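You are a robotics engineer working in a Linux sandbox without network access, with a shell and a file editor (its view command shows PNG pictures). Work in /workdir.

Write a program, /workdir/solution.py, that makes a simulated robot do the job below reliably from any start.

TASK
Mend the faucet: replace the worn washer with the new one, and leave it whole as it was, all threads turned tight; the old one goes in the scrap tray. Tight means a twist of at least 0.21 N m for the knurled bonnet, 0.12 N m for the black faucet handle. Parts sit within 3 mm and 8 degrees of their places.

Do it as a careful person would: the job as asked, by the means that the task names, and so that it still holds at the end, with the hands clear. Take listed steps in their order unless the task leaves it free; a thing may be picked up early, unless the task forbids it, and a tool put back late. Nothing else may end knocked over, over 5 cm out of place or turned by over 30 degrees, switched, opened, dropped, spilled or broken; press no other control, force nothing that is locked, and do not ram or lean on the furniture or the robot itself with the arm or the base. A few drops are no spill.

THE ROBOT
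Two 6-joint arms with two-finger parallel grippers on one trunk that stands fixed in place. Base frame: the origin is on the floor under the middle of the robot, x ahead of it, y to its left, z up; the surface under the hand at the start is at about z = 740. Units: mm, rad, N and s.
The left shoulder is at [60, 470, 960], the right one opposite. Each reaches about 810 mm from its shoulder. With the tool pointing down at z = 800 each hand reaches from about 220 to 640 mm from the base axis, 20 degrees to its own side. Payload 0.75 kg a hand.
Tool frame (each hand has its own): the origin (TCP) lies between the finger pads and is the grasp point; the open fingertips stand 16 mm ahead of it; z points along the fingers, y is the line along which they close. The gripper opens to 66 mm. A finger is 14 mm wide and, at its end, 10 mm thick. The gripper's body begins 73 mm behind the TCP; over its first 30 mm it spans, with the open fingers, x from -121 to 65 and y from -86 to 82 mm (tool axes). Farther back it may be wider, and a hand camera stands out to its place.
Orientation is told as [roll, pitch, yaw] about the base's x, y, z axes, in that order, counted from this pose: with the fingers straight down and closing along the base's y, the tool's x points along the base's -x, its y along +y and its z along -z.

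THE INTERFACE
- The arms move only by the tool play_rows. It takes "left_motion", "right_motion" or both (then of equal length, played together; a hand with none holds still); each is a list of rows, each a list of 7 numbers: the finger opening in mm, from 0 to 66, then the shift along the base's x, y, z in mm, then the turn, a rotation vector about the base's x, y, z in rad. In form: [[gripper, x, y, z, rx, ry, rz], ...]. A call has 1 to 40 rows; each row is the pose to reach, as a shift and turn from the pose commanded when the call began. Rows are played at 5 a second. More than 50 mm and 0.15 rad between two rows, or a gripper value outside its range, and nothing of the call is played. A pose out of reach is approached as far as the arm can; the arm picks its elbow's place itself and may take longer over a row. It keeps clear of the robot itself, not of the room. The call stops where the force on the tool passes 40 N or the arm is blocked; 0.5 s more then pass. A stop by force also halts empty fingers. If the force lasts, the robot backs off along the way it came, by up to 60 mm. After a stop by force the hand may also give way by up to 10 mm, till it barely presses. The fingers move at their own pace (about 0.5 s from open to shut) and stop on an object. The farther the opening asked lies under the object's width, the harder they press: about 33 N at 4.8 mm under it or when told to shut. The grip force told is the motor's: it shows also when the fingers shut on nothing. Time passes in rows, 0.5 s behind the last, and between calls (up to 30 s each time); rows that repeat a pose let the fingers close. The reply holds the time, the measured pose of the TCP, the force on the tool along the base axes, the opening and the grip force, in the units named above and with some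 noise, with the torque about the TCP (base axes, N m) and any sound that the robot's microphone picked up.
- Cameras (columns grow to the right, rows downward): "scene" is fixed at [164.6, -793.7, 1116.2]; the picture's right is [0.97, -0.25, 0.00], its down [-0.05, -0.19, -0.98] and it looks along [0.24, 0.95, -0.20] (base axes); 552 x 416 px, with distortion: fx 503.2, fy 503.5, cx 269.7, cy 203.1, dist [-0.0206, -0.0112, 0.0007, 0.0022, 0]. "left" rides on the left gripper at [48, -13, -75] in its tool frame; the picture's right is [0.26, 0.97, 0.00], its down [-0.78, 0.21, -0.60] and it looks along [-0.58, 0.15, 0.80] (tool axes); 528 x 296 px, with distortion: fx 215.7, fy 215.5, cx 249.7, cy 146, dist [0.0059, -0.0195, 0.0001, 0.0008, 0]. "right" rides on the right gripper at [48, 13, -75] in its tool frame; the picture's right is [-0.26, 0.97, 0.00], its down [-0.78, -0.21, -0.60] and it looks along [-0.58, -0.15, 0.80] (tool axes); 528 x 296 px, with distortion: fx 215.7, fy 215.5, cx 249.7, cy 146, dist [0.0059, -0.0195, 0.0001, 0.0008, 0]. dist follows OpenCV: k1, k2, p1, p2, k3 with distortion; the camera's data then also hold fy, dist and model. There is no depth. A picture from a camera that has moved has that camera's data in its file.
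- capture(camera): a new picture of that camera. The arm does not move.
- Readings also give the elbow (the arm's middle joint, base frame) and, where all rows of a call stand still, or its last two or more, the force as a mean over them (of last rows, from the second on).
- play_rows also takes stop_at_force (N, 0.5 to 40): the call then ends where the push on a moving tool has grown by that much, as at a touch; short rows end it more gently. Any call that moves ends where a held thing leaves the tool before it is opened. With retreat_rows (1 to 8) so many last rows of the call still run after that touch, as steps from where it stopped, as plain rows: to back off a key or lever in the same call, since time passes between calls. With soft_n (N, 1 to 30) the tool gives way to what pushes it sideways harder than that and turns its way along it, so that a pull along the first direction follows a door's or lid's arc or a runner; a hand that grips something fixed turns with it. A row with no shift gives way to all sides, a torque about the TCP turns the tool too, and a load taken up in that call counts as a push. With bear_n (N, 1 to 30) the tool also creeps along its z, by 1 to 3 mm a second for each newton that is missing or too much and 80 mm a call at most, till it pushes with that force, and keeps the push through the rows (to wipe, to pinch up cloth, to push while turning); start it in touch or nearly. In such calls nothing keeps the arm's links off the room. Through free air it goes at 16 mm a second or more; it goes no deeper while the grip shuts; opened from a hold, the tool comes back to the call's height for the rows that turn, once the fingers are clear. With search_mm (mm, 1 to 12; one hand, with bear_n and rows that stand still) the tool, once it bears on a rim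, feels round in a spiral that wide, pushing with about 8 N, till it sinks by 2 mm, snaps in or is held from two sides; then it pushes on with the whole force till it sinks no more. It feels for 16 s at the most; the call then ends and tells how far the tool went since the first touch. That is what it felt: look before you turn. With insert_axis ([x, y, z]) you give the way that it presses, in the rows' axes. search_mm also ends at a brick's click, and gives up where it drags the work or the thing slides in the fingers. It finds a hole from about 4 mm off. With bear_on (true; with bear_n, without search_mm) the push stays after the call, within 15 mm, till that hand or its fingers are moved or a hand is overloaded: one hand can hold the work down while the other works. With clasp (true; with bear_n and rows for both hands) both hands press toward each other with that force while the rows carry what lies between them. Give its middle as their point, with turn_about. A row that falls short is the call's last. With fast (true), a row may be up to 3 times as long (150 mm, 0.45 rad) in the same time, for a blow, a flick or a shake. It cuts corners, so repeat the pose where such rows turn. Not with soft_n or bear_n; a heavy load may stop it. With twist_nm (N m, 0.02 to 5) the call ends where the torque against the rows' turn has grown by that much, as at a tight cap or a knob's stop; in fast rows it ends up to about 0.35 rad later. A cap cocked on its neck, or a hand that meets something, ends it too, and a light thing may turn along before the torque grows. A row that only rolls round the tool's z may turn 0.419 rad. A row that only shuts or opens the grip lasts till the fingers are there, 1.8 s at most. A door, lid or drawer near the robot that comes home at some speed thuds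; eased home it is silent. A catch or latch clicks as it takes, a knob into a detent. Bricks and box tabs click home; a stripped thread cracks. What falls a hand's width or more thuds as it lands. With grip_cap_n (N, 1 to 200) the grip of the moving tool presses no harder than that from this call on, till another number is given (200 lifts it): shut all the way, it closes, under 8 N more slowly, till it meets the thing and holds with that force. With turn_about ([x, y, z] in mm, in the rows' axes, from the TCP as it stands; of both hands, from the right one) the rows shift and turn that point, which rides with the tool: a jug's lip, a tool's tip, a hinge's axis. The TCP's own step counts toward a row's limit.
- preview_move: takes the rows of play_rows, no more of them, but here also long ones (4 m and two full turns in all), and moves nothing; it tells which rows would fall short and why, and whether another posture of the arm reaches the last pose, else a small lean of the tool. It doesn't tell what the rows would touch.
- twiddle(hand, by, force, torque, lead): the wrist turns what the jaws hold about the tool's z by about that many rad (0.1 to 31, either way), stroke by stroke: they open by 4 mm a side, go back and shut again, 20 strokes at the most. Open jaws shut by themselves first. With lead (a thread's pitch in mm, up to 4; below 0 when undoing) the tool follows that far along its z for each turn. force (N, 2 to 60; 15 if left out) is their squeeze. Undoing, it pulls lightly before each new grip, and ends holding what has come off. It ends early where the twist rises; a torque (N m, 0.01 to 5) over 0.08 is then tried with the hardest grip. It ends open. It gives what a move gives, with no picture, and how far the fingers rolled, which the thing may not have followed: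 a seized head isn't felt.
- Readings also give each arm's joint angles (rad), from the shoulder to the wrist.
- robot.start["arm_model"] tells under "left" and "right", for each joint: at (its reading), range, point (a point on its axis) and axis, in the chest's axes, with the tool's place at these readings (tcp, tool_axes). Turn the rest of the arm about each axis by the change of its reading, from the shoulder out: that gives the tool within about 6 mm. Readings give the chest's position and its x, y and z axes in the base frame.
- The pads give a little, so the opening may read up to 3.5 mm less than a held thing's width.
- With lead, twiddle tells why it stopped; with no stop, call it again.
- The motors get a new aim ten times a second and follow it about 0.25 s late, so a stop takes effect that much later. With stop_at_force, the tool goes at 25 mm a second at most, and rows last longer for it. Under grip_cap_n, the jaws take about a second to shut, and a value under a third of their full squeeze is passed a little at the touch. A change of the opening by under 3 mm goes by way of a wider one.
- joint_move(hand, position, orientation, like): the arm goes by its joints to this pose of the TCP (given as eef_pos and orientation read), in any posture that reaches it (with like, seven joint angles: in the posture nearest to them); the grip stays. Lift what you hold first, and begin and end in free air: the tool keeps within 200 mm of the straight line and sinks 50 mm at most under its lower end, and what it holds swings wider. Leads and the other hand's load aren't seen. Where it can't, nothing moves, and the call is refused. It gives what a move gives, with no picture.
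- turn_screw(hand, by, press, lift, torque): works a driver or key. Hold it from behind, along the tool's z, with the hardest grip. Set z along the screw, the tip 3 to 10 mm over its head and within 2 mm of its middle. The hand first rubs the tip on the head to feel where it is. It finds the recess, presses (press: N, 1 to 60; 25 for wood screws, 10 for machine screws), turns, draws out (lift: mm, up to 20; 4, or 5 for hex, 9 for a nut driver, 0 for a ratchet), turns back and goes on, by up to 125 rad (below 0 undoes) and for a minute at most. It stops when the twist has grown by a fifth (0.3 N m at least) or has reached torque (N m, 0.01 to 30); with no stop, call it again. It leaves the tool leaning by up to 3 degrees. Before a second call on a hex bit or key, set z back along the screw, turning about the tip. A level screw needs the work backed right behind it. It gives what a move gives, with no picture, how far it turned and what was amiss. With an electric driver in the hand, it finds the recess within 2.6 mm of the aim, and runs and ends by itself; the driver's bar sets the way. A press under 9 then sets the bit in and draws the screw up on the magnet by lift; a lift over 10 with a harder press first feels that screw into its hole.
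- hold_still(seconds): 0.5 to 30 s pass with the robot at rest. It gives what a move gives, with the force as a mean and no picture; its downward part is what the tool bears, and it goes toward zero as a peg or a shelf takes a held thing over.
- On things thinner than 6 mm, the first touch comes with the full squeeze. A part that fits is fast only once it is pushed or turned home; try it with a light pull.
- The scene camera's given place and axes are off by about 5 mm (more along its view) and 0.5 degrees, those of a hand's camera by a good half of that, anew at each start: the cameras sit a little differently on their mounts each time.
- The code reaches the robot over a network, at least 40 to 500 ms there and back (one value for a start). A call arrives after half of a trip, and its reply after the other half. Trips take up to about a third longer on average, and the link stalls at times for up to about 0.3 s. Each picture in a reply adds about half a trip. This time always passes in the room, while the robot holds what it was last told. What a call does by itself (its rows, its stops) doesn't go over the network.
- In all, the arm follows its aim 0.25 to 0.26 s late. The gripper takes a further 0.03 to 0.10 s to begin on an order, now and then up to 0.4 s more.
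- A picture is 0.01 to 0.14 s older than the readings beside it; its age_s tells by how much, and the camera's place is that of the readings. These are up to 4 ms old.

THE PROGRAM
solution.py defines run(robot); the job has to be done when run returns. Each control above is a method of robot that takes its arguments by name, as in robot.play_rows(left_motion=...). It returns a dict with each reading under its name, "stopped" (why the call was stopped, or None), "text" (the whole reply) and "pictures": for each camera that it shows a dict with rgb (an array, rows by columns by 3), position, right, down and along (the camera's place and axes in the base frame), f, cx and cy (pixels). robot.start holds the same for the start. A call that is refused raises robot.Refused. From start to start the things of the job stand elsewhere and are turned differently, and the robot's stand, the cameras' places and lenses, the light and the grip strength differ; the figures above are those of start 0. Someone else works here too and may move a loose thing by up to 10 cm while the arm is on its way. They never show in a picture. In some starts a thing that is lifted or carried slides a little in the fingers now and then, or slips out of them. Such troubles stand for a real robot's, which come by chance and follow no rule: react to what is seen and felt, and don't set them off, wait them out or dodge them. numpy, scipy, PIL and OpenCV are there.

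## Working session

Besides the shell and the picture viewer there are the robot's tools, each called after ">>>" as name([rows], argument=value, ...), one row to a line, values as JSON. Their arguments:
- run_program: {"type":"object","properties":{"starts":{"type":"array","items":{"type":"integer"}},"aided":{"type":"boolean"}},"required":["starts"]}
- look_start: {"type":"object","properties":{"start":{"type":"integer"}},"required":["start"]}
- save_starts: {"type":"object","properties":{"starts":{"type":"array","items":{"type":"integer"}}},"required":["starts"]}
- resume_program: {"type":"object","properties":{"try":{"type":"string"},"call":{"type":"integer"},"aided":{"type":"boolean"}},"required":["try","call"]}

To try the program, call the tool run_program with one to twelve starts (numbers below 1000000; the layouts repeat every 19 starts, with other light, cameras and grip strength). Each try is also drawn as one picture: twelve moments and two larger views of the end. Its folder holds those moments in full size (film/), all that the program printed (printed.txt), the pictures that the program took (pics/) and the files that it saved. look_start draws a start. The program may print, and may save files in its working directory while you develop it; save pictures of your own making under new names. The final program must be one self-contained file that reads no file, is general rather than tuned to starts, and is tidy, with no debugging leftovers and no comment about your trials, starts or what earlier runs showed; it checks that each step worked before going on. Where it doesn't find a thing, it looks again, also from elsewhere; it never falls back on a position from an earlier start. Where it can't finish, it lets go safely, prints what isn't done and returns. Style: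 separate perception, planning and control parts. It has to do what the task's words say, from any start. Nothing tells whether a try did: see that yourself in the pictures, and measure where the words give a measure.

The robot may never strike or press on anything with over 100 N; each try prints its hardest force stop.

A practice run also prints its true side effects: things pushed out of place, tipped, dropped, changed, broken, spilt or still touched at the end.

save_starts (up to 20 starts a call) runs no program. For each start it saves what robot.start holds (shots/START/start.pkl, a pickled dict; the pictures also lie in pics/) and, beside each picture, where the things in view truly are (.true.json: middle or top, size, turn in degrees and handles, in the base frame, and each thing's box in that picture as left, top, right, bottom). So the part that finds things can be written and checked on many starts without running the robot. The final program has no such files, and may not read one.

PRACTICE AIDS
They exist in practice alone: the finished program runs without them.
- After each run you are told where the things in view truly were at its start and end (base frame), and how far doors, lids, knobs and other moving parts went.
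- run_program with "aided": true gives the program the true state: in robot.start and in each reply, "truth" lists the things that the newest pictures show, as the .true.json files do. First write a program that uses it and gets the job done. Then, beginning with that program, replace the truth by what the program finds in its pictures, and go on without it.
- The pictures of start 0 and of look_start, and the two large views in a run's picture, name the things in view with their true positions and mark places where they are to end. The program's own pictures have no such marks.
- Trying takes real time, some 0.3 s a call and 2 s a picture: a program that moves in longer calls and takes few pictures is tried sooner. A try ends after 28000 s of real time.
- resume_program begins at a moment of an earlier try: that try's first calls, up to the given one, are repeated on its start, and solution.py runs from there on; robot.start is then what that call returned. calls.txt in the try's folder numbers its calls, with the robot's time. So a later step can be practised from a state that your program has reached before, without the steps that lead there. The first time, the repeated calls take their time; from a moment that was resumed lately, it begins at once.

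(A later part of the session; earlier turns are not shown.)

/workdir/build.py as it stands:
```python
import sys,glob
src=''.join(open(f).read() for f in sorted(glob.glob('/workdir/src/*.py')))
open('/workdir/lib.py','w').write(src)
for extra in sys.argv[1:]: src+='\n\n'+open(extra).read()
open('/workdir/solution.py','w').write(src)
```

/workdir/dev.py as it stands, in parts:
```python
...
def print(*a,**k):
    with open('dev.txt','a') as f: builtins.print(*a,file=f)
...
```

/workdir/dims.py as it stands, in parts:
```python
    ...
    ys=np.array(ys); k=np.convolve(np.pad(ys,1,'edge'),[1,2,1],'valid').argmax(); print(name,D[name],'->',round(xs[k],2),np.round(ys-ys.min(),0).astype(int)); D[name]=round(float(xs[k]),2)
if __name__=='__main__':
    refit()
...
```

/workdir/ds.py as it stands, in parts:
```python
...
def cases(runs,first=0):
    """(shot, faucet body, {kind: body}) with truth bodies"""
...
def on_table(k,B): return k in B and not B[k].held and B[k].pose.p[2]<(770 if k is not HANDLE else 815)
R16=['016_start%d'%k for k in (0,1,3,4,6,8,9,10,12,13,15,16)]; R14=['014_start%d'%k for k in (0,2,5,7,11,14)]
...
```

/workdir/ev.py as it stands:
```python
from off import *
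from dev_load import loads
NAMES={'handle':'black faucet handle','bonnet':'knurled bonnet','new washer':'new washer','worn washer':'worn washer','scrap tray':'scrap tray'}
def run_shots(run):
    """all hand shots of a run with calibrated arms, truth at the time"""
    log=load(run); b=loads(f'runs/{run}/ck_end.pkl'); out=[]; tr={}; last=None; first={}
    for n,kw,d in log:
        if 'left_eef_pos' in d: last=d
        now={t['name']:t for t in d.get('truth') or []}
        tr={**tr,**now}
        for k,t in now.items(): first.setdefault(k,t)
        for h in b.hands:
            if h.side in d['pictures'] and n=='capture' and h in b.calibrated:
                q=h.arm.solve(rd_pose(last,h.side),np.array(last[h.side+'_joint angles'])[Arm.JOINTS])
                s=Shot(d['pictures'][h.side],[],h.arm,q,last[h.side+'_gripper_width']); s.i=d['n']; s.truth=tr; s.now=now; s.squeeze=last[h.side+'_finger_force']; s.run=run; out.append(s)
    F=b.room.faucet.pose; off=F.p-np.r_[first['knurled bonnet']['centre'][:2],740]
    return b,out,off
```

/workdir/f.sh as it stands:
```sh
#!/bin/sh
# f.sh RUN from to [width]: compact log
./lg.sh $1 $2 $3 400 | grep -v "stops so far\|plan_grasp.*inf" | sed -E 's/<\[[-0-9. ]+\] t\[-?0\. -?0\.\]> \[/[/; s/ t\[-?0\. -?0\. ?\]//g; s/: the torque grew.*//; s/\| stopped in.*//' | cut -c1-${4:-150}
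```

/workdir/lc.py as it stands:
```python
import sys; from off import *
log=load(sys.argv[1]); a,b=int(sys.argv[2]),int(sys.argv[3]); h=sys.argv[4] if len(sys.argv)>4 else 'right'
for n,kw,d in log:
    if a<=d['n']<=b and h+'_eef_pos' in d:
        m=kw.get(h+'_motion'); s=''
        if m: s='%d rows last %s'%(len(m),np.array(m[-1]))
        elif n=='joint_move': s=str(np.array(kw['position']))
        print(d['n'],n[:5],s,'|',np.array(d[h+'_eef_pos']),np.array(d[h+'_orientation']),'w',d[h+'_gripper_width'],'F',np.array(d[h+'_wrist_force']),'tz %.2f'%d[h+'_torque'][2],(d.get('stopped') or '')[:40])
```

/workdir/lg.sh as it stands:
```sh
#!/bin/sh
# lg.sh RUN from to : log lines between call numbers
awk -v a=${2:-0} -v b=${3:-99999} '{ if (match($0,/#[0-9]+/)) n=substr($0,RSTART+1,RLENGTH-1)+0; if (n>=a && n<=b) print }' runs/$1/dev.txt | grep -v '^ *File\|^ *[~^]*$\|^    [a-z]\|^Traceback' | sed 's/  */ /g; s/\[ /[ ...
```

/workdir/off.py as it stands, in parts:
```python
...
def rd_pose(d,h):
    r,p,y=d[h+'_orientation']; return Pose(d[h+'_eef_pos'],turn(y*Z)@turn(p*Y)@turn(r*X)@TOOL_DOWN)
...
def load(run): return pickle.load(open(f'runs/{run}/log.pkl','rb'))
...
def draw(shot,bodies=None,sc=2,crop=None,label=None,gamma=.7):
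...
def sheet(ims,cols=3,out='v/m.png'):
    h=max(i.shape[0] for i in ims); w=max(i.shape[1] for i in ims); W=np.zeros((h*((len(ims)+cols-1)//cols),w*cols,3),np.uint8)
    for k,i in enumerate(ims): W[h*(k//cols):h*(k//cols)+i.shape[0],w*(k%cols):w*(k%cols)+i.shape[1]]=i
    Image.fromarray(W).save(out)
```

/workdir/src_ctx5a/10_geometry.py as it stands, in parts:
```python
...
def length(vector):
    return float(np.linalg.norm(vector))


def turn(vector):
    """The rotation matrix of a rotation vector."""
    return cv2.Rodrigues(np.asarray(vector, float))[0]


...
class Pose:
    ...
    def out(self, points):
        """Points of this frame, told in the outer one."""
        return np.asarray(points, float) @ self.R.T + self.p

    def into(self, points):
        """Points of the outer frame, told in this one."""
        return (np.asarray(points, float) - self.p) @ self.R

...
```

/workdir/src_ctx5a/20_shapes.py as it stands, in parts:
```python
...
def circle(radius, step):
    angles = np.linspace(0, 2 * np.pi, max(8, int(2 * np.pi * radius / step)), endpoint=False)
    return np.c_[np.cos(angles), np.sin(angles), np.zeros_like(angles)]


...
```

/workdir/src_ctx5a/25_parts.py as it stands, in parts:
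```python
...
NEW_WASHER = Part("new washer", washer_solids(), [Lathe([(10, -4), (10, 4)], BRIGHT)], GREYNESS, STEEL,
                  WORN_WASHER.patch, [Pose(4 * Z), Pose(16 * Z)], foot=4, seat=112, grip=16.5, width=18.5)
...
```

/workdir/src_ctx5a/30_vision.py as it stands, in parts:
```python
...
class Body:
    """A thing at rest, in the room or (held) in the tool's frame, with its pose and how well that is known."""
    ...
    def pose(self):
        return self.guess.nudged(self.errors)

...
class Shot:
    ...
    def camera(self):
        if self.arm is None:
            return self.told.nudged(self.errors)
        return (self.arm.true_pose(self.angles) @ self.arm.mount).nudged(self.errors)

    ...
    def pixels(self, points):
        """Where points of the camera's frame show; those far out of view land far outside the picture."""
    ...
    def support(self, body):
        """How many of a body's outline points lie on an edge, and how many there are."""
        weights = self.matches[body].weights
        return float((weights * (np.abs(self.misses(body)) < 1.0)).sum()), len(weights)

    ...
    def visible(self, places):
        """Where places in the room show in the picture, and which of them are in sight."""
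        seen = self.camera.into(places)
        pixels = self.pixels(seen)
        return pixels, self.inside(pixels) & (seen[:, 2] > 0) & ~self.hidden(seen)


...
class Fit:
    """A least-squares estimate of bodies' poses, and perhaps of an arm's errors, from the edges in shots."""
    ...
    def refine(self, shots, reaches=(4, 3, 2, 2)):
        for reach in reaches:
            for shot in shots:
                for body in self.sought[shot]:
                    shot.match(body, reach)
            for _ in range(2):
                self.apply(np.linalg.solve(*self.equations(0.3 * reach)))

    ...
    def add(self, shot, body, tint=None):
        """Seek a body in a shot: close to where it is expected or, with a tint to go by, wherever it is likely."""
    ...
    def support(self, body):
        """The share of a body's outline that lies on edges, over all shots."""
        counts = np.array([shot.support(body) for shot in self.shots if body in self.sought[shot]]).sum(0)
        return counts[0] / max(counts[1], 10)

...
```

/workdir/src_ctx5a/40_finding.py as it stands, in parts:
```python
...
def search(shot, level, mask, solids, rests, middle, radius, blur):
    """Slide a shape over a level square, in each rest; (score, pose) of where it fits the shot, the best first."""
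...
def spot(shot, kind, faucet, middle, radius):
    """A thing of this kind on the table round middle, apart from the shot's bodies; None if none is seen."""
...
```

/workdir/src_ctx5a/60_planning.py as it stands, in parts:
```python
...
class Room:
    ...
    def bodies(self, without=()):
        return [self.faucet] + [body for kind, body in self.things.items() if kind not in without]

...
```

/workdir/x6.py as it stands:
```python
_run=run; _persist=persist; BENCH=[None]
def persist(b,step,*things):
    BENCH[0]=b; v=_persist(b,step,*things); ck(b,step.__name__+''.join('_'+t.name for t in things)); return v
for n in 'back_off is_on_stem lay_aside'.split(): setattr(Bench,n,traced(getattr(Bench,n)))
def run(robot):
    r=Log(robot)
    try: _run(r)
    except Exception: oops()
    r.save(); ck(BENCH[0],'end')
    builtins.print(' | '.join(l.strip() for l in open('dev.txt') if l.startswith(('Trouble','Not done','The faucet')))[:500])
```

```bash
cd /workdir && cat > t35.py <<'E'
import sys; from off import *
for run in sys.argv[1:]:
    log=load(run); last={}; ev=[]; rd=None; touched={}
    for n,kw,d in log:
        if 'left_eef_pos' in d:
            rd=d
            for h in ('left','right'):
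                for k,(c,nn,rel) in last.items():
                    if length(np.array(d[h+'_eef_pos'])-c)<50: touched[k]=d['n']
        for t in d.get('truth') or []:
            k=t['name']; c=np.array(t.get('centre') or t.get('top')); rel=None
            if k=='leaflet': continue
            for h in ('left','right'):
                if rd[h+'_finger_force']>15 and length(np.array(rd[h+'_eef_pos'])-c)<50: rel=rd_pose(rd,h).into(c); touched[k]=d['n']
            if k in last:
                if length(c-last[k][0])>3 and touched.get(k,-1)<last[k][1]: ev.append('MOVED %s #%d-%d %s->%s'%(k,last[k][1],d['n'],last[k][0].round(),c.round()))
                if rel is not None and last[k][2] is not None and length(rel-last[k][2])>4 and d['n']-last[k][1]<12: ev.append('slid %s #%d-%d %s'%(k,last[k][1],d['n'],(rel-last[k][2]).round()))
            last[k]=(c,d['n'],rel)
    print(run,'; '.join(ev))
E
python t35.py $(ls runs | grep '^01[46]') | cut -c1-300
```

```text
014_start0 slid black faucet handle #43-44 [5. 3. 0.]; slid black faucet handle #51-52 [ 4.  3. -1.]; slid black faucet handle #61-62 [5. 3. 0.]; slid black faucet handle #69-70 [ 5.  3. -0.]; slid black faucet handle #73-74 [ 8. -9. -0.]; slid black faucet handle #74-75 [-7. -4.  0.]; slid knurled 
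014_start11 slid new washer #238-239 [ 1.  1. -5.]; slid new washer #240-241 [-0. -0. -6.]
014_start14 slid new washer #209-210 [ 1. -0. -4.]; slid new washer #211-212 [-0. -1. -5.]; slid new washer #213-214 [-1.  0. -4.]; slid new washer #215-216 [ 1.  0. -6.]; slid new washer #216-217 [ 1.  0. -6.]; slid new washer #217-218 [ 0.  0. -4.]
014_start2 slid black faucet handle #49-50 [4. 2. 0.]; slid black faucet handle #58-59 [ 4.  2. -1.]; slid black faucet handle #67-68 [4. 1. 0.]; slid black faucet handle #74-75 [ 4.  2. -0.]; slid black faucet handle #78-79 [  3. -12.  -4.]; slid black faucet handle #79-80 [-9.  4.  0.]; slid knurl
014_start5 
014_start7 slid black faucet handle #75-76 [-3.  5.  0.]; slid black faucet handle #76-77 [ 5. -0. -0.]; slid knurled bonnet #133-134 [-3.  4.  0.]; slid scrap #161-162 [ 0.  0. -4.]; slid scrap tray #161-162 [ 0.  0. -4.]; slid scrap #162-163 [ 0.  0. -4.]; slid scrap tray #162-163 [ 0.  0. -4.]; s
016_start0 slid black faucet handle #43-44 [4. 3. 0.]; slid black faucet handle #52-53 [ 4.  3. -1.]; slid black faucet handle #58-59 [4. 3. 0.]; slid black faucet handle #68-69 [ 4.  3. -1.]; slid black faucet handle #72-73 [ 8. -8. -1.]; slid black faucet handle #73-74 [-7. -5. -0.]; slid knurled 
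016_start1 slid black faucet handle #43-44 [-4.  4.  0.]; slid black faucet handle #50-51 [-4.  3. -1.]; slid black faucet handle #60-61 [-4.  4.  0.]; slid black faucet handle #70-71 [-5.  4. -0.]; slid black faucet handle #74-75 [ 9.  8. -0.]; slid black faucet handle #75-76 [ 7. -2.  1.]; slid kn
016_start10 slid black faucet handle #49-50 [-4. -2.  0.]; slid black faucet handle #64-65 [-4. -2.  0.]; slid black faucet handle #72-73 [-4. -2. -1.]; slid black faucet handle #76-77 [-5.  3. -1.]; slid knurled bonnet #95-96 [-3. -2.  0.]; slid knurled bonnet #112-113 [-4. -2. -0.]; slid knurled b
016_start12 
016_start13 slid black faucet handle #46-47 [5. 4. 0.]; slid black faucet handle #53-54 [ 5.  3. -1.]; slid black faucet handle #62-63 [5. 3. 1.]; slid black faucet handle #71-72 [5. 3. 0.]; slid black faucet handle #75-76 [  9. -12.   0.]; slid black faucet handle #76-77 [-14.  -0.  -0.]; slid knur
016_start15 slid black faucet handle #94-95 [ 5. -0. -1.]; slid scrap #177-178 [-1.  1. -5.]; slid scrap tray #177-178 [-1.  1. -5.]; slid new washer #195-196 [3. 4. 0.]; slid new washer #354-355 [  0.   0. -10.]; slid new washer #355-356 [-0.  0. -6.]; slid new washer #356-357 [-0. -0. -7.]; slid n
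016_start16 slid black faucet handle #46-47 [-6. -3.  0.]; slid black faucet handle #55-56 [-6. -3. -1.]; slid black faucet handle #64-65 [-6. -3.  0.]; slid black faucet handle #72-73 [-6. -4. -0.]; slid black faucet handle #76-77 [-7. 13. -0.]; slid black faucet handle #77-78 [9. 2. 1.]; slid knur
016_start3 slid black faucet handle #90-91 [-11.   0.  -0.]; slid scrap #193-194 [-1.  1. -4.]; slid scrap tray #193-194 [-1.  1. -4.]; slid new washer #260-261 [-0. -0. -4.]; slid new washer #262-263 [-4.  0. -5.]; slid new washer #264-265 [ 1. -0. -5.]; slid new washer #266-267 [ 0.  0. -4.]; slid
016_start4 slid black faucet handle #76-77 [-4. -2. -0.]; slid black faucet handle #82-83 [-3.  7.  0.]; slid black faucet handle #83-84 [ 4.  2. -0.]; slid knurled bonnet #129-130 [-5.  8. -0.]; slid knurled bonnet #130-131 [11. -5. -0.]; slid worn washer #155-156 [-4. -8. -2.]; slid scrap #158-159
016_start6 slid scrap #152-153 [ 2. -6. -6.]; slid scrap tray #152-153 [ 2. -6. -6.]; slid scrap #153-154 [ 1.  4. -4.]; slid scrap tray #153-154 [ 1.  4. -4.]; slid new washer #474-475 [ -0.   0. -12.]; slid new washer #475-476 [ -0.   0. -11.]; slid new washer #476-477 [ 3. -1. -7.]; slid new wash
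016_start8 slid black faucet handle #75-76 [ 1. -5. -1.]; slid knurled bonnet #124-125 [ 1. -5. -2.]; slid scrap #172-173 [-1.  1. -5.]; slid scrap tray #172-173 [-1.  1. -5.]; slid scrap #173-174 [ 1. -1. -5.]; slid scrap tray #173-174 [ 1. -1. -5.]; slid new washer #191-192 [-3. -4.  0.]; slid new
016_start9 slid black faucet handle #41-42 [3. 4. 0.]; slid black faucet handle #49-50 [ 3.  4. -1.]; slid black faucet handle #57-58 [3. 4. 0.]; slid black faucet handle #72-73 [ 3.  3. -0.]; slid black faucet handle #76-77 [10. -5.  1.]; slid black faucet handle #77-78 [-8. -4.  0.]; slid knurled 
```

```bash
cd /workdir && python t35.py $(ls runs | grep '^01[2456]') | tr ';' '\n' | grep MOVED | head; ./f.sh 016_start16 125 150 170; ls runs/016_start16; cat runs/016_start16/printed.txt | cut -c1-600 | head -20
```

```text
 #126 grip_on_stem(bonnet 107.42 -2.75) -> True at<[414.7 -14.3 865.6] t[-0.5 0.2]> w28.5 f33 F[13.6, 16.8, 7.8]
 #127 roll 5.50 went 5.50 dz 0.5 twist -0.00 
 #128 comes_free() -> True at<[415.3 -14.3 870.1] t[-0.1 0.2]> w28.5 f33 F[12.0, 17.3, 0.6]
 #128 leave_stem()
 #131 !! leave_stem the right hand has been stopped on its way
 #131 !! take_off the right hand has been stopped on its way
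Trouble: the right hand has been stopped on its way.
#131 back_off()
 #131 leave_stem()
#134 lay_aside()
 #134 free_place(bonnet (right))
 #137 is_bare([297.39 -223.27 739.7 ] 35 0.30) -> True 
 #137 free_place -> [297.39 -223.27 739.7 ] 
 #137 set_down(right [297.39 -223.27 739.7 ])
 #139 spot_held(bonnet <[-0. 0. 7.2]>) -> held<[1.6 -0.3 21.1] t[-1.5 -0.3]> sup 0.78
 #139 is_bare([297.39 -223.27 739.7 ] 30 0) -> False 
 #139 !! set_down the place for the bonnet is no longer free
 #139 !! lay_aside the place for the bonnet is no longer free
Trouble: the place for the bonnet is no longer free.
#139 back_off()
#140 lay_aside()
 #140 free_place(bonnet (right))
 #142 is_bare([283.24 -133.13 739.7 ] 35 0.30) -> True 
 #142 free_place -> [283.24 -133.13 739.7 ] 
 #142 set_down(right [283.24 -133.13 739.7 ])
 #144 spot_held(bonnet <[1.6 -0.3 21.1] t[-1.5 -0.3]>) -> held<[1.6 -0.1 21.2] t[-1.1 -0.1]> sup 0.78
 #144 is_bare([283.24 -133.13 739.7 ] 30 0) -> True 
 #148 sink(right <[283.3 -131.9 760.7] t[0.3 1. ]>) -> 9.78 at<[283.8 -130.7 770.4] t[0.4 1.3]> w28.4 f33 F[-0.2, -1.0, 8.2]
CK remove_bonnet 150
#150 find(scrap tray)
calls.txt
ck_end.pkl
ck_find_faucet.pkl
ck_find_new_washer.pkl
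ck_find_scrap_tray.pkl
ck_finish.pkl
ck_install_bonnet.pkl
ck_install_handle.pkl
ck_install_new_washer.pkl
ck_remove_bonnet.pkl
ck_remove_handle.pkl
ck_scrap_worn_washer.pkl
dev.txt
film
film.png
log.pkl
pics
printed.txt
solution.py
Trouble: the right hand has been stopped on its way. | Trouble: the place for the bonnet is no longer free. | Trouble: the tray does not stay where it is seen. | Trouble: the tray does not stay where it is seen. | Trouble: the right hand has been stopped on its way. | Trouble: the right hand has been stopped on its way. | The faucet is mended.
```

```bash
cd /workdir && python lc.py 016_start16 125 135 | cut -c1-210; ./f.sh 016_start16 95 126 150; grep -n "^13[01]\b" runs/016_start16/calls.txt | cut -c1-300
```

```text
125 play_ 4 rows last [42.3  -0.15 -0.07 -0.55 -0.    0.    0.  ] | [404.1 -17.9 867.9] [-0.05 -0.03 -1.84] w 42.6 F [-15.  -19.8  -1.8] tz -0.02 
126 play_ 2 rows last [0. 0. 0. 0. 0. 0. 0.] | [403.9 -18.1 867.9] [-0.05 -0.03 -1.84] w 28.5 F [13.6 16.8  7.8] tz 0.01 
127 play_ 19 rows last [ 0.    0.    0.    0.    0.22 -0.02  5.5 ] | [404.2 -18.  868.4] [-0.01 -0.05 -2.62] w 28.5 F [-12.5 -16.4  -0.5] tz -0.01 
128 play_ 6 rows last [ 0.    0.35 -0.08  9.51  0.   -0.   -0.  ] | [404.5 -18.1 872.4] [-0.01 -0.05 -2.62] w 28.5 F [12.  17.3  0.6] tz -0.01 
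129 play_ 12 rows last [ 0.   -0.22 -0.88 46.65 -0.   -0.    0.01] | [404.3 -18.4 922.5] [-0.01 -0.06 -2.62] w 28.5 F [-14.1 -17.1  -4.3] tz -0.02 
130 play_ 8 rows last [  0.   -34.35 -44.08  12.03  -0.01   0.    -0.01] | [400.4 -23.4 917.2] [-0.01 -0.05 -2.62] w 28.5 F [-16.3 -20.3  -5.2] tz 0.00 stopped in row 3 (right hand): the force
131 joint [401.45 -22.01 927.99] | [400.4 -23.4 917.2] [-0.01 -0.05 -2.62] w 28.5 F [-7.9 -9.6 -2.7] tz -0.01 
132 play_ 6 rows last [ 0.   -0.13 -0.22 12.8  -0.   -0.    0.  ] | [399.5 -24.6 926.3] [-0.01 -0.06 -2.62] w 28.5 F [-7.2 -9.4 -4.2] tz -0.02 
133 play_ 4 rows last [ 0.  0.  0.  0. -0. -0.  0.] | [400.6 -24.1 929.2] [-0.   -0.05 -2.62] w 28.5 F [2.8 2.8 1.5] tz 0.02 
134 play_ 8 rows last [  0.   -33.91 -44.33  12.04  -0.    -0.    -0.01] | [366.8 -68.7 938.5] [ 0.   -0.06 -2.63] w 28.4 F [-2.4 -2.4 -3.6] tz 0.02 
135 play_ 22 rows last [   0.    -87.11 -147.64  -37.11   -0.06    0.     -2.43] | [ 278.5 -213.4  906.9] [0.04 0.03 1.23] w 28.4 F [ 7.6  9.6 -0.9] tz 0.04 
 #96 grip_on_stem(bonnet 104.00 -2.75) -> True at<[414.5 -14. 859. ] t[0.1 0.2]> w27.9 f33 F[-15.0, -19.4, -0.1]
 #97 roll 5.50 went 5.49 dz 1.2 twist 0.04 
 #99 comes_free() -> False at<[414.6 -14. 860.2] t[-0.5 -0.1]> w27.9 f33 F[9.6, 12.3, 2.7]
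 #107 grip_on_stem(bonnet 105.14 -2.75) -> True at<[414.3 -15. 862.2] t[-0.8 0.7]> w28.6 f33 F[11.6, 16.0, 4.3]
 #108 roll 5.50 went 5.49 dz 0.5 twist 0.07 
 #110 comes_free() -> False at<[413.5 -15. 864.2] t[-0.8 0.4]> w28.2 f33 F[15.7, 19.7, 5.0]
 #118 grip_on_stem(bonnet 106.28 -2.75) -> True at<[414.4 -15.4 861.7] t[-0.7 0.4]> w28.0 f32 F[6.8, 9.5, 3.6]
 #119 roll 5.50 went 5.49 dz 0.9 twist 0.04 
 #121 comes_free() -> False at<[413.6 -15. 862.6] t[-0.7 0.3]> w27.7 f32 F[14.8, 18.6, 5.0]
 #126 grip_on_stem(bonnet 107.42 -2.75) -> True at<[414.7 -14.3 865.6] t[-0.5 0.2]> w28.5 f33 F[13.6, 16.8, 7.8]
130:130 337.8 s play_rows
131:131 338.6 s joint_move
```

```bash
cd /workdir && grep -c "missed" runs/016_*/dev.txt | grep -v ':0'; ./f.sh 016_start0 165 215 150 | grep -v "find(\|fetch(\|lay_aside\|back_off" | head -40; cat t14.py
```

```text
runs/016_start0/dev.txt:6
runs/016_start13/dev.txt:3
runs/016_start4/dev.txt:3
 #170 calibrate -> None [386.33 -1.81 739.66] [0.35 0.48 -1.2 -2.7 0.49 1.22] [0.78 -1.5 -4.61] sup 0.76
 #171 plan_grasp(new washer) -> (0.02,(-1.28,0)) 
 #173 spot(new washer [300.48 180.28 755.8 ] 45) -> body<[324.4 176.6 757.5]> score 0.92
 #173 plan_grasp(new washer) -> (0.00,(-0.84,0)) 
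 #175 spot(new washer [324.37 176.63 757.49] 45) -> body<[323.7 176.7 757.9]> score 0.89
 #179 sink(left <[323.7 176.7 770.4]>) -> -0.09 at<[323.1 176.6 770.3] t[-0.2 0. ]> w42.7 f0 F[-3.4, 4.3, -0.6]
 #182 spot_held(new washer <[0.3 0. 12.6]>) -> held<[-0.5 0.2 11. ] t[0.3 -0.2]> sup 0.42
 #182 free_place(new washer (left,right))
 #182 !! free_place there is no free place for the new washer
 #182 !! fetch there is no free place for the new washer
Trouble: there is no free place for the new washer.
 #182 free_place(new washer (left))
 #184 is_bare([299.18 101.41 739.66] 35 0.30) -> True 
 #184 free_place -> [299.18 101.41 739.66] 
 #184 set_down(left [299.18 101.41 739.66])
 #186 spot_held(new washer <[-0.5 0.2 11. ] t[0.3 -0.2]>) -> held<[-0.4 0.1 10.4] t[0.3 -0.1]> sup 0.42
 #186 is_bare([299.18 101.41 739.66] 30 0) -> True 
 #191 sink(left <[298.9 101.3 744.1] t[-0.3 -0.2]>) -> 14.41 at<[299.5 100.4 758.5] t[-0.1 -0.4]> w19.2 f33 F[-3.9, 7.0, 2.6]
 #195 spot(new washer [299.78 100.5 743.66] 130) -> body<[298. 103.3 754.7]> score 0.68
 #195 plan_grasp(new washer) -> (0.16,(0.20,0)) 
 #195 plan_grasp(new washer) -> (0.54,(1.98,0.20)) 
 #195 pick(left new washer)
 #196 plan_grasp(new washer) -> (0.16,(0.20,0)) 
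 #198 spot(new washer [297.96 103.28 754.66] 45) -> body<[300.3 101.3 744.8]> score 0.69
 #198 plan_grasp(new washer) -> (0.22,(0.61,-0.10)) 
 #200 spot(new washer [300.31 101.33 744.8 ] 45) -> body<[299.9 100.7 745.5]> score 0.71
 #205 sink(left <[301. 101.4 758. ] t[-4.7 -3.3]>) -> 0.65 at<[299.7 101.9 758.7] t[-4.8 -3.1]> w42.3 f0 F[-3.5, 4.8, -0.6]
 #208 spot_held(new washer <[-0.5 0. 13.2] t[5.6 0. ]>) -> held<[0.1 -0.1 10. ] t[5.8 0. ]> sup 0.77
 #208 free_place(new washer (left,right))
 #208 !! free_place there is no free place for the new washer
 #208 !! fetch there is no free place for the new washer
Trouble: there is no free place for the new washer.
 #209 free_place(new washer (left))
 #211 is_bare([328.55 132.02 739.66] 35 0.30) -> False 
 #213 is_bare([373.23 147.95 739.66] 35 0.30) -> False 
 #215 is_bare([283.25 146.09 739.66] 35 0.30) -> False 
from off import *
import glob
for st in range(19):
    s0=pickle.load(open(f'shots/{st}/start.pkl','rb')); tr={}
    for f in glob.glob(f'shots/{st}/pics/*.true.json'):
        for t in json.load(open(f))['things']: tr[t['name']]=t
    arms={h:mk_arm(s0,h) for h in('left','right')}
    F=np.r_[tr['knurled bonnet']['centre'][:2],740]; room=Room(Body(STAND,upright(F)))
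    main=min(arms,key=lambda h:length(arms[h].shoulder-F)); A=arms[main]; t0=time.time()
    if 'scrap tray' not in tr or 'new washer' not in tr: print(st,'missing',list(tr)); continue
    room.things[TRAY]=Body(TRAY.solids,upright(np.r_[tr['scrap tray']['centre'][:2],740],np.radians(tr['scrap tray']['yaw'])))
    room.things[NEW_WASHER]=Body(NEW_WASHER.solids,upright(tr['new washer']['centre']))
    out=[]
    for part in (HANDLE,BONNET):
        p=next(parking_places([A],room,part),None); out.append((p-F)[:2].astype(int).tolist()+[plan_setting(A,room,part,Body(part.solids,Pose((0,0,part.grip-part.foot),TOOL_DOWN),held=True),p) is not None])
        room.things[part]=Body(part.solids,upright(p+part.foot*Z))
    load=Body(WORN_WASHER.solids,Pose((0,0,13),TOOL_DOWN),held=True); D=plan_drop(A,room,load)
    g={h:plan_grasp(arms[h],room,NEW_WASHER) for h in arms}
    rel=next(parking_places(list(arms.values()),room,NEW_WASHER),None)
    gate=tool_pose(F+(0,0,198),A.bearing(F)); ins=[plan_insertion(A,room,p,Body(p.solids,Pose((0,0,p.grip-p.foot),turn(t*Y)@TOOL_DOWN),held=True)) for p,t in ((HANDLE,0),(HANDLE,.1),(HANDLE,-.1),(NEW_WASHER,.3),(NEW_WASHER,-.3))]; out.append([None if y is None else round(y-A.bearing(F),1) for y in ins])
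    print(st,main[0],'gate %.0f'%A.stretch(gate),out,'relay',None if rel is None else (rel-F)[:2].astype(int).tolist(),'drop',None if D is None else (room.things[TRAY].pose.into(D.out((0,0,13))).round().astype(int).tolist(),round(np.pi-D.tilt,1)),
      {h[0]:(round(c,2),ch and (round(ch[0]-arms[h].bearing(room.things[NEW_WASHER].pose.p),1),ch[1])) for h,(c,ch) in g.items()},[round(plan_grasp(A,room,p)[0],2) for p in(HANDLE,BONNET)],'%.0fs'%(time.time()-t0))
```

```bash
cd /workdir && for s in 4 13 6 15; do echo == $s; grep -B7 "!! pick" runs/016_start$s/dev.txt | grep "spot(\|sink\|!! pick" | sed 's/  */ /g' | cut -c1-170 | head -8; done
```

```text
== 4
 #188 spot(new washer <[ 457. -110.9 740. ] t[-0. 0.]> [424.98 57.06 756.01] 45) -> body<[418.2 57.2 756.9] t[0. 0.]> score 0.94
 #191 sink(left <[418.2 57.2 769.4] t[0. 0.]>) -> 6.43 at<[421.4 55.1 775.8] t[ 0.5 -0.4]> w43.1 f0 F[-1.0, -0.5, 1.1]
 #192 !! pick the fingers have missed the new washer
== 13
 #199 spot(new washer <[440.1 -56.6 740.6] t[-0. 0.]> [280.73 76.08 744.65] 130) -> body<[274.1 80. 745.1] t[-0. -0.]> score 0.70
 #202 spot(new washer <[440.1 -56.6 740.6] t[-0. 0.]> [274.13 80.01 745.09] 45) -> body<[273. 80.9 746.3] t[-0. 0.]> score 0.76
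 #207 sink(right <[273. 80.9 758.8] t[0. 0.]>) -> 6.50 at<[273.7 81.2 765.3] t[0.3 0.4]> w42.6 f0 F[4.7, 13.7, -0.8]
 #208 !! pick the fingers have missed the new washer
== 6
== 15
```

```bash
cd /workdir && grep -B9 "!! pick" runs/016_start0/dev.txt | grep "spot(\|sink\|!! pick" | sed 's/  */ /g; s/<\[[-0-9. ]*\] t\[-*0\. -*0\.\]> \[/[/' | cut -c1-170 | head -12; python build.py dev.py x6.py; time OMP_NUM_THREADS=1 python t14.py | cut -c1-260
```

```text
 #231 spot(new washer <[386.3 -1.8 739.7] t[ 0. -0.]> [300.57 99.43 743.66] 130) -> body<[301.3 100. 744.1] t[-0. 0.]> score 0.69
 #234 spot(new washer <[386.3 -1.8 739.7] t[ 0. -0.]> [301.35 99.98 744.13] 45) -> body<[299.9 98.6 753.3] t[-0. 0.]> score 0.69
 #236 spot(new washer <[386.3 -1.8 739.7] t[ 0. -0.]> [299.93 98.59 753.31] 45) -> body<[299.5 98.7 753.4] t[0. 0.]> score 0.72
 #239 sink(left <[300.5 99.4 765.9] t[-4.7 -3.2]>) -> -0.69 at<[300.6 98.6 765.2] t[-4.7 -3.3]> w42.7 f0 F[1.9, -2.1, -0.4]
 #240 !! pick the fingers have missed the new washer
 #244 spot(new washer <[386.3 -1.8 739.7] t[ 0. -0.]> [299.52 98.72 753.41] 130) -> body<[299.8 96.8 754.8] t[0. 0.]> score 0.68
 #248 spot(new washer <[386.3 -1.8 739.7] t[ 0. -0.]> [299.8 96.82 754.84] 45) -> body<[279.2 96.9 744.6] t[-0. -0.]> score 0.67
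 #248 !! pick the new washer is out of the right hand's reach
 #289 spot(new washer <[386.3 -1.8 739.7] t[ 0. -0.]> [300.08 100.34 743.66] 130) -> body<[301.2 101.3 744.3] t[-0. 0.]> score 0.68
 #292 spot(new washer <[386.3 -1.8 739.7] t[ 0. -0.]> [301.18 101.32 744.31] 45) -> body<[299.6 99.4 753.7] t[-0. 0.]> score 0.71
 #294 spot(new washer <[386.3 -1.8 739.7] t[ 0. -0.]> [299.63 99.45 753.66] 45) -> body<[298.3 99.9 753.6] t[0. 0.]> score 0.65
 #297 sink(left <[298.3 99.9 766.1] t[0. 0.]>) -> -0.23 at<[297.5 99. 765.9] t[-0.1 -0.1]> w42.7 f0 F[1.1, -2.5, -1.8]
0 r gate -7 [[-130, -180, True], [-130, 45, True], [np.float64(0.0), np.float64(0.0), np.float64(-2.4), np.float64(0.0), np.float64(2.0)]] relay [-130, -15] drop ([0, 0, 14], 0.0) {'l': (np.float64(0.0), (np.float64(0.0), 0)), 'r': (inf, None)} [np.float64(0.2
1 l gate -30 [[-130, -75, True], [-130, 165, True], [np.float64(0.0), np.float64(0.0), np.float64(1.6), np.float64(0.0), np.float64(1.6)]] relay None drop ([0, 0, 19], 0.6) {'l': (np.float64(0.0), (np.float64(0.0), 0)), 'r': (inf, None)} [np.float64(0.18), np.
2 r gate -45 [[-115, -75, True], [-115, -195, True], [np.float64(0.0), np.float64(0.0), np.float64(0.0), np.float64(0.0), np.float64(1.2)]] relay [-115, 90] drop ([0, 0, 14], 0.0) {'l': (np.float64(0.02), (np.float64(-0.4), 0)), 'r': (np.float64(0.69), (np.flo
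3 missing ['new washer', 'knurled bonnet', 'black faucet handle', 'scrap', 'yellow pressure knob', 'blue relief valve', 'washer block', 'teal tap handle', 'valve rest']
4 r gate -46 [[-55, -135, True], [-160, -90, True], [np.float64(0.0), np.float64(0.0), np.float64(0.0), np.float64(0.0), np.float64(1.2)]] relay [-130, 120] drop ([0, 0, 17], 0.4) {'l': (np.float64(0.02), (np.float64(-0.4), 0)), 'r': (np.float64(0.32), (np.flo
5 r gate -80 [[-100, -90, True], [-115, -210, True], [np.float64(0.0), np.float64(0.0), np.float64(0.0), np.float64(0.0), np.float64(0.0)]] relay [-100, 90] drop ([0, 0, 14], 0.0) {'l': (inf, None), 'r': (inf, None)} [np.float64(0.11), np.float64(0.12)] 3s
6 r gate -10 [[-55, -135, True], [-175, -135, True], [np.float64(0.0), np.float64(0.0), np.float64(2.4), np.float64(0.0), np.float64(-2.0)]] relay [-175, 135] drop ([0, 0, 16], 0.2) {'l': (np.float64(0.0), (np.float64(0.0), 0)), 'r': (np.float64(0.5), (np.floa
7 r gate -45 [[-100, -90, True], [-100, -210, True], [np.float64(0.0), np.float64(0.0), np.float64(0.0), np.float64(0.0), np.float64(-1.2)]] relay [-130, 60] drop ([0, 0, 14], 0.0) {'l': (np.float64(0.06), (np.float64(1.2), 0)), 'r': (np.float64(0.42), (np.flo
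8 r gate -10 [[-175, -15, True], [-175, -210, True], [np.float64(0.0), np.float64(0.0), np.float64(2.4), np.float64(0.0), np.float64(-2.0)]] relay [-175, 105] drop ([0, 0, 14], 0.0) {'l': (np.float64(0.46), (np.float64(0.4), 0.4)), 'r': (np.float64(0.18), (np.
9 r gate -13 [[-100, -90, True], [-70, -210, True], [np.float64(0.0), np.float64(0.0), np.float64(2.4), np.float64(0.0), np.float64(-2.0)]] relay [-130, 60] drop ([0, 0, 16], 0.2) {'l': (np.float64(0.4), (np.float64(-2.4), -0.1)), 'r': (inf, None)} [np.float64
10 r gate -13 [[-100, -90, True], [-145, -195, True], [np.float64(0.0), np.float64(0.0), np.float64(-2.4), np.float64(0.0), np.float64(-2.0)]] relay [-130, 60] drop ([0, 0, 14], 0.0) {'l': (np.float64(0.0), (np.float64(0.0), 0)), 'r': (np.float64(0.3), (np.flo
11 r gate -46 [[-130, -60, True], [-145, -180, True], [np.float64(0.0), np.float64(0.0), np.float64(0.0), np.float64(0.0), np.float64(1.2)]] relay [-115, 105] drop ([0, 0, 14], 0.0) {'l': (np.float64(0.02), (np.float64(-0.4), 0)), 'r': (np.float64(0.02), (np.f
12 r gate -7 [[-55, -135, True], [-10, -210, True], [np.float64(0.0), np.float64(0.0), np.float64(2.4), np.float64(0.0), np.float64(2.0)]] relay None drop None {'l': (np.float64(0.84), (np.float64(0.4), 0.6)), 'r': (inf, None)} [np.float64(0.06), np.float64(0.
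13 r gate -13 [[-100, -90, True], [-10, -165, True], [np.float64(0.0), np.float64(0.0), np.float64(2.4), np.float64(0.0), np.float64(-2.0)]] relay [-175, 135] drop ([0, 0, 14], 0.0) {'l': (np.float64(0.02), (np.float64(-0.4), 0)), 'r': (inf, None)} [np.float64
14 r gate -113 [[-100, -90, True], [-130, 75, True], [np.float64(0.0), np.float64(0.0), np.float64(0.0), np.float64(0.0), np.float64(0.0)]] relay [-70, 165] drop ([0, 0, 17], 0.4) {'l': (np.float64(0.2), (np.float64(-2.0), -0.1)), 'r': (np.float64(0.08), (np.f
15 missing ['new washer', 'knurled bonnet', 'black faucet handle', 'scrap', 'washer block', 'yellow pressure knob']
16 r gate -7 [[-10, -150, True], [-130, -180, True], [np.float64(0.0), np.float64(0.0), np.float64(-2.4), np.float64(0.0), np.float64(2.0)]] relay None drop None {'l': (np.float64(0.0), (np.float64(0.0), 0)), 'r': (inf, None)} [np.float64(0.04), np.float64(0.4
17 r gate -44 [[-130, -135, True], [-10, -210, True], [np.float64(0.0), np.float64(0.0), np.float64(0.0), np.float64(0.0), np.float64(1.2)]] relay [-130, 60] drop ([0, 0, 17], 0.4) {'l': (np.float64(0.37), (np.float64(-1.6), 0)), 'r': (np.float64(0.2), (np.flo
18 r gate -10 [[-145, 15, True], [-160, -150, True], [np.float64(0.0), np.float64(0.0), np.float64(2.4), np.float64(0.0), np.float64(-2.0)]] relay [-175, 120] drop ([0, 0, 16], 0.2) {'l': (np.float64(0.0), (np.float64(0.0), 0)), 'r': (np.float64(0.2), (np.floa
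real	1m6.710s
user	1m5.665s
sys	0m0.684s
```

```bash
cd /workdir && cat > lay.py <<'E'
from off import *
import glob
def layouts():
    if os.path.exists('v/layouts.pkl'): return pickle.load(open('v/layouts.pkl','rb'))
    L={}
    for st in range(19):
        tr={}
        for f in glob.glob(f'shots/{st}/pics/*.true.json'):
            for t in json.load(open(f))['things']: tr[t['name']]=t
        for run in sorted(glob.glob(f'runs/01[1246]_start{st}')):
            for n,kw,d in load(run[5:])[:40]:
                for t in d.get('truth') or []: tr.setdefault(t['name'],t)
        L[st]=tr
    pickle.dump(L,open('v/layouts.pkl','wb')); return L
if __name__=='__main__':
    ims=[]
    for st,tr in layouts().items():
        im=np.full((230,340,3),255,np.uint8); s=.42
        P=lambda p:(int(170-p[1]*s),int(230-(p[0]-150)*s))
        for y,c in ((470,(0,0,255)),(-470,(0,150,0))):
            for r in (590,): cv2.circle(im,P((60,y)),int(r*s),c,1)
        F=np.array(tr['knurled bonnet']['centre'][:2])
        cv2.line(im,P((F[0]-230,-400)),P((F[0]-230,400)),(150,150,150))
        cv2.rectangle(im,P(F+(0,-50)),P(F+(100,50)),(0,0,0),1); cv2.line(im,P(F),P(F-(47,0)),(0,0,0),4)
        for k,t in tr.items():
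            if k in('knurled bonnet','black faucet handle','scrap','leaflet') or 'size' not in t: continue
            c=np.array(t.get('centre') or t['top'])[:2]; a=np.radians(t.get('yaw',0)); R=turn(a*Z)[:2,:2]; h=np.array(t['size'][:2])/2
            if h.max()>100: continue
            col={'scrap tray':(255,0,0),'new washer':(0,0,255),'washer block':(200,120,0)}.get(k,(130,130,130))
            cv2.polylines(im,[np.array([P(c+R@(h*q)) for q in((1,1),(1,-1),(-1,-1),(-1,1))])],True,col,2 if k=='new washer' else 1)
        cv2.putText(im,'%d (%d,%d)'%(st,*F),(3,14),0,.5,(0,0,0)); cv2.rectangle(im,(0,0),(339,229),(0,0,0)); ims.append(im)
    sheet(ims,4)
E
python lay.py
```

```text
(no output)
```

View /workdir/v/m.png

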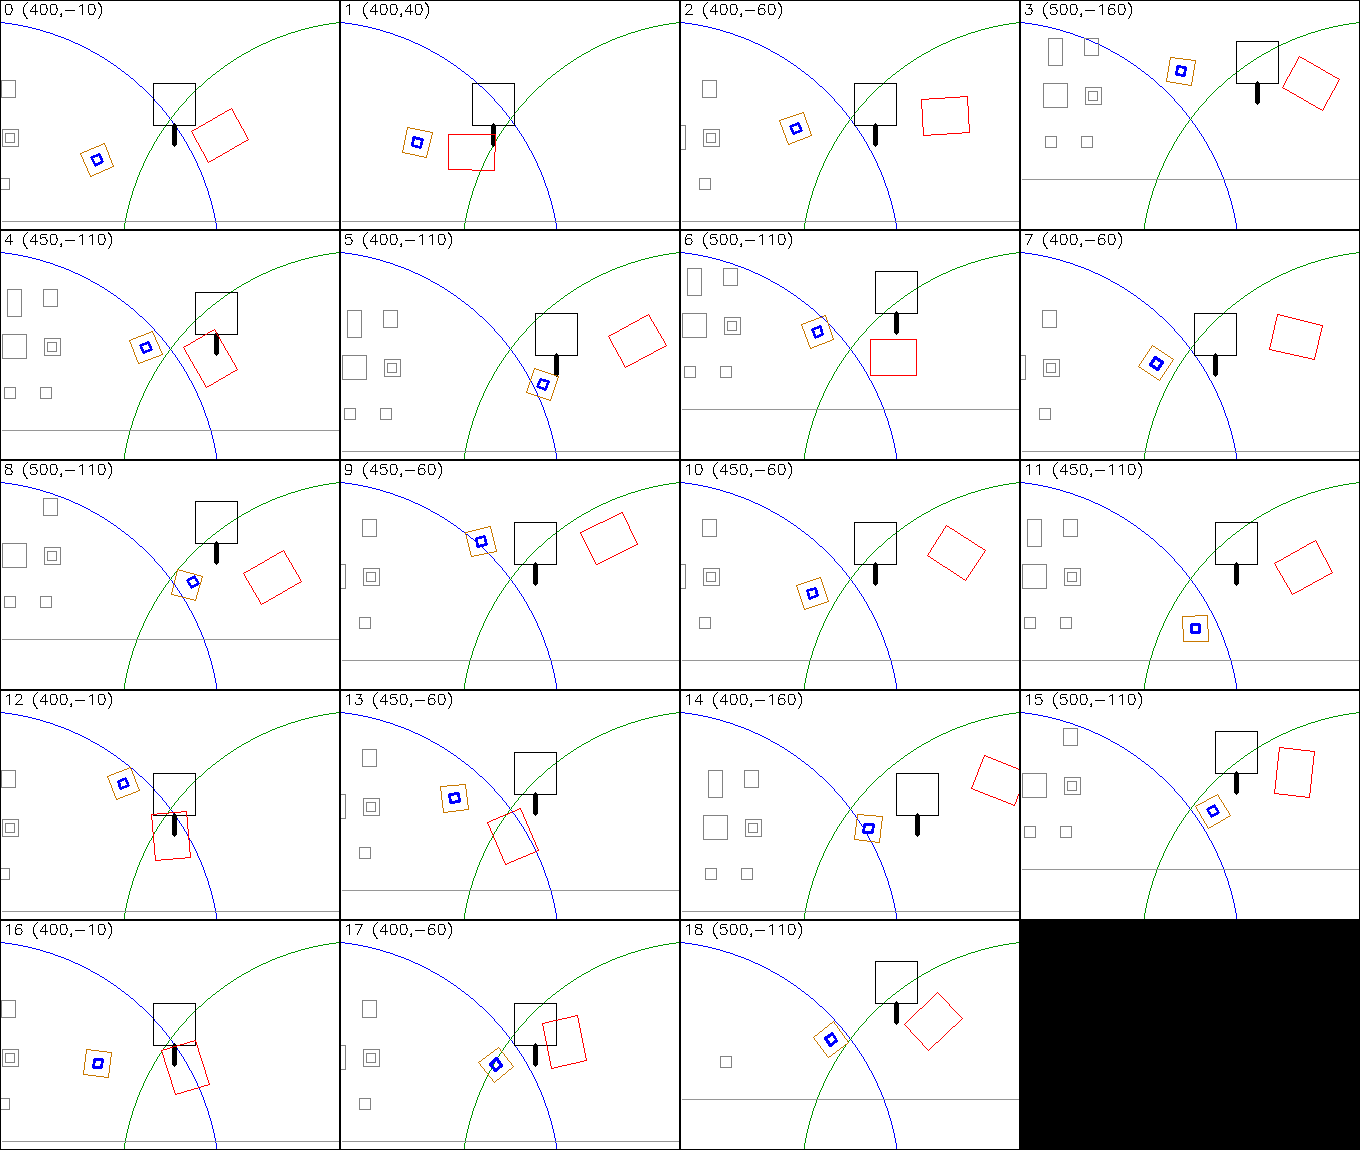

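```bash
cd /workdir && cat > t36.py <<'E'
from ds import *
ims=[]; rows=[]
for s,F,B in cases(R14+R16,20):
    k=NEW_WASHER
    if on_table(k,B) and NAMES[k.name] in s.now and s.squeeze<10:
        p=B[k].pose.p; s.bodies=[F,s.fingers]+[v for kk,v in B.items() if kk is not k]
        px,vis=s.visible(B[k].pose.out(k.patch)); D=length(s.camera.p-p)
        if vis.mean()>.9 and D<215:
            b=spot(s,k,F.pose,p,45)
            if b is None: print(s.run,s.i,'none',D); continue
            fb=Body(k.solids,b.pose,(10,10,10,0,0,0)); f=Fit([fb]); f.add(s,fb); f.refine([s])
            rows.append((s.run,s.i,D,p[2]-F.pose.p[2],b.pose.p[2]-p[2],fb.pose.p[2]-p[2],f.support(fb)))
            if p[2]-F.pose.p[2]<8 and D<160 and len(ims)<14:
                u=s.pixels(s.camera.into(b.pose.p)).astype(int); s.bodies.append(b)
                for bs in ([],[b]): ims.append(draw(s,bs,3,(u[0]-28,max(0,u[1]-28),u[0]+28,u[1]+28),s.run[9:]+'/%d'%s.i))
r=np.array([x[2:] for x in rows])
for near in (1,0):
  for low in (1,0):
    m=((r[:,0]<160)==near)&((r[:,1]<8)==low); print('near',near,'table',low,'spot dz',np.sort(r[m,2]).round().astype(int),'free dz',np.sort(r[m,3]).round().astype(int))
sheet(ims,8)
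E
OMP_NUM_THREADS=1 python t36.py
```

```text
near 1 table 1 spot dz [ 1  1  1  1  1  1  1  1  1  1  1  1  1  2  2  2  2  2 10 10 10 11] free dz [2 2 2 2 2 2 3 3 3 3 3 3 4 4 4 4 4 6 6 7 7 7]
near 1 table 0 spot dz [0 0 1 1 1 1 1 1 1 1 1 1 1 2 2 2 2 2 2 2 3] free dz [0 0 2 2 2 2 3 3 3 3 3 3 4 4 4 5 5 5 5 5 6]
near 0 table 1 spot dz [ 0  0  0  0  0  1  1  1  1  1 11 11 11 11 11] free dz [1 1 3 3 3 4 4 4 4 4 4 5 5 7 7]
near 0 table 0 spot dz [0 0 0 0 0 0 0 0 0 0 0 0 0 0 0 0 0 1 1 1 1 1 1 1 1 1] free dz [-1 -1 -1  0  0  0  0  0  1  1  1  1  2  2  3  3  4  4  4  4  5  5  6  6  7  7]
```

View /workdir/v/m.png

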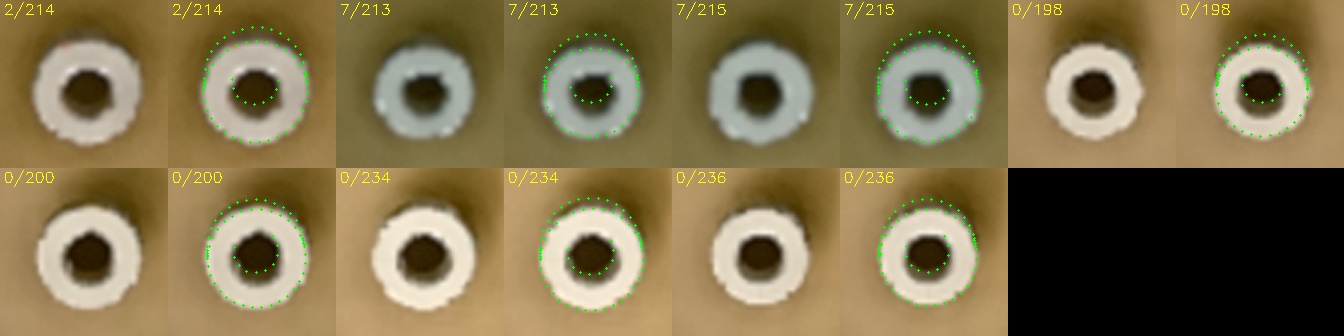

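```bash
cd /workdir && cat ed.py; grep -h "comes_free" -B1 runs/016_*/dev.txt | grep -c True; cat > t37.py <<'E'
from ds import *
import re
for run in R16+R14:
    log={d['n']:(n,kw,d) for n,kw,d in load(run)}; out=[]
    for l in open(f'runs/{run}/dev.txt'):
        m=re.search(r'#(\d+) comes_free\(\) -> (\w+)',l)
        if m:
            n=int(m[1])-(m[2]=='False'); h='left' if 'left_motion' in log[n][1] else 'right'
            out.append('%s%.1f'%(m[2][0],log[n][2][h+'_eef_pos'][2]-log[n-1][2][h+'_eef_pos'][2]))
    print(run,' '.join(out))
E
python t37.py; ./f.sh 016_start16 395 480 170 | grep "plan_ins\|sink\|held"
```

```text
def edit(p,*pairs):
    s=open(p).read()
    for a,b in pairs:
        if isinstance(a,tuple):
            i=s.index(a[0]); j=s.index(a[1],i) if a[1] else len(s); s=s[:i]+b+s[j:]
        else:
            assert a in s,(p,a); s=s.replace(a,b)
    open(p,'w').write(s)
43
016_start0 F-0.1 F0.1 F0.0 T12.8 F0.1 F1.9 F1.4 T6.1 T5.9
016_start1 F0.2 F0.2 F0.1 T5.9 F1.4 F0.2 F2.2 T5.4 T8.5
016_start3 F0.3 F0.2 F0.2 F3.3 F3.5 F2.8 T5.9 F0.5 F0.2 F0.2 F3.4 T3.8 T5.0
016_start4 F0.3 F0.1 F0.2 T4.1 F0.3 F0.2 F0.1 T7.9 T5.9
016_start6 F0.1 F0.1 F0.2 T4.8 F1.2 F0.3 F1.1 T3.6 T5.2
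016_start8 F0.2 F0.5 F0.3 T6.9 F0.1 F0.3 F0.1 T7.2 T7.8
016_start9 F-0.1 F0.1 F0.2 T6.5 F0.2 F0.5 F0.2 T7.8 T4.9
016_start10 F0.3 F0.1 F0.5 T5.7 F0.2 F0.5 F0.4 T7.4 F2.5 T3.9
016_start12 
016_start13 F0.2 F-0.3 F0.1 T9.6 F0.3 F0.4 F0.2 T6.6 T4.3
016_start15 F0.1 F0.3 F0.1 F2.5 T9.0 F0.3 F0.3 F0.2 T9.5 T4.8
016_start16 F0.2 F0.2 F0.3 T10.8 F0.1 F1.6 F0.2 T4.0 T5.5
014_start0 F0.1 F-0.1 F0.1 T10.7 F0.2 F1.5 F0.4 T6.9
014_start2 F0.2 F0.5 F0.1 T6.8 F0.3 F0.2 F0.2 F2.8 T5.0 T7.3
014_start5 
014_start7 F0.2 F0.2 F0.1 T5.5 F0.2 F0.2 F0.1 F3.4 F2.4 T5.3 T7.3
014_start11 F0.1 F0.1 F0.1 T5.3 F0.2 F0.5 F0.2 T4.3 T3.8
014_start14 F0.2 F0.2 F0.2 T6.9 F0.2 F0.3 F0.3 T5.6 T6.4
 #423 sink(right <[404.9 -163.3 774.1]>) -> 1.94 at<[408. -161.9 776. ] t[0.4 0.4]> w50.9 f0 F[5.9, 6.9, -0.3]
 #426 spot_held(handle <[2.5 0. -31.6] t[-0.4 0. ]>) -> held<[2.9 -0. -32.7] t[0.1 1.4]> sup 0.80
 #426 plan_insertion(handle held<[2.9 -0. -32.7] t[0.1 1.4]>) -> -0.29 
 #428 spot_held(handle <[2.9 -0. -32.7] t[0.1 1.4]>) -> held<[2.8 -0.1 -32.6] t[-0.1 1.4]> sup 0.80
 #431 spot_held(handle <[2.8 -0.1 -32.6] t[-0.1 1.4]>) -> held<[2.6 -0.1 -32.6] t[-0.7 1.5]> sup 0.80
 #441 sink(right <[417.5 -14.3 916.9] t[1.1 1.2]>) -> 14.06 at<[416.2 -11.9 930.9] t[1.3 1.3]> w26.3 f32 F[-16.3, -20.2, -5.9]
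 #443 spot_held(handle <[2.6 -0.1 -32.6] t[-0.7 1.5]>) -> held<[2.8 -0. -32.6] t[1.4 1.8]> sup 0.80
 #454 sink(right <[416.6 -14. 916.7] t[-0.8 2.1]>) -> 21.22 at<[416.4 -14.3 938. ] t[-0.8 2.3]> w26.4 f32 F[-14.8, -18.6, -5.6]
 #456 spot_held(handle <[2.8 -0. -32.6] t[1.4 1.8]>) -> held<[2.8 -0.1 -32.6] t[1.5 2. ]> sup 0.80
 #465 sink(right <[418.1 -13.8 916.8] t[-0.9 2.4]>) -> 4.10 at<[416.3 -13.9 920.9] t[-0.8 2.5]> w26.4 f34 F[-15.9, -20.9, -4.7]
```

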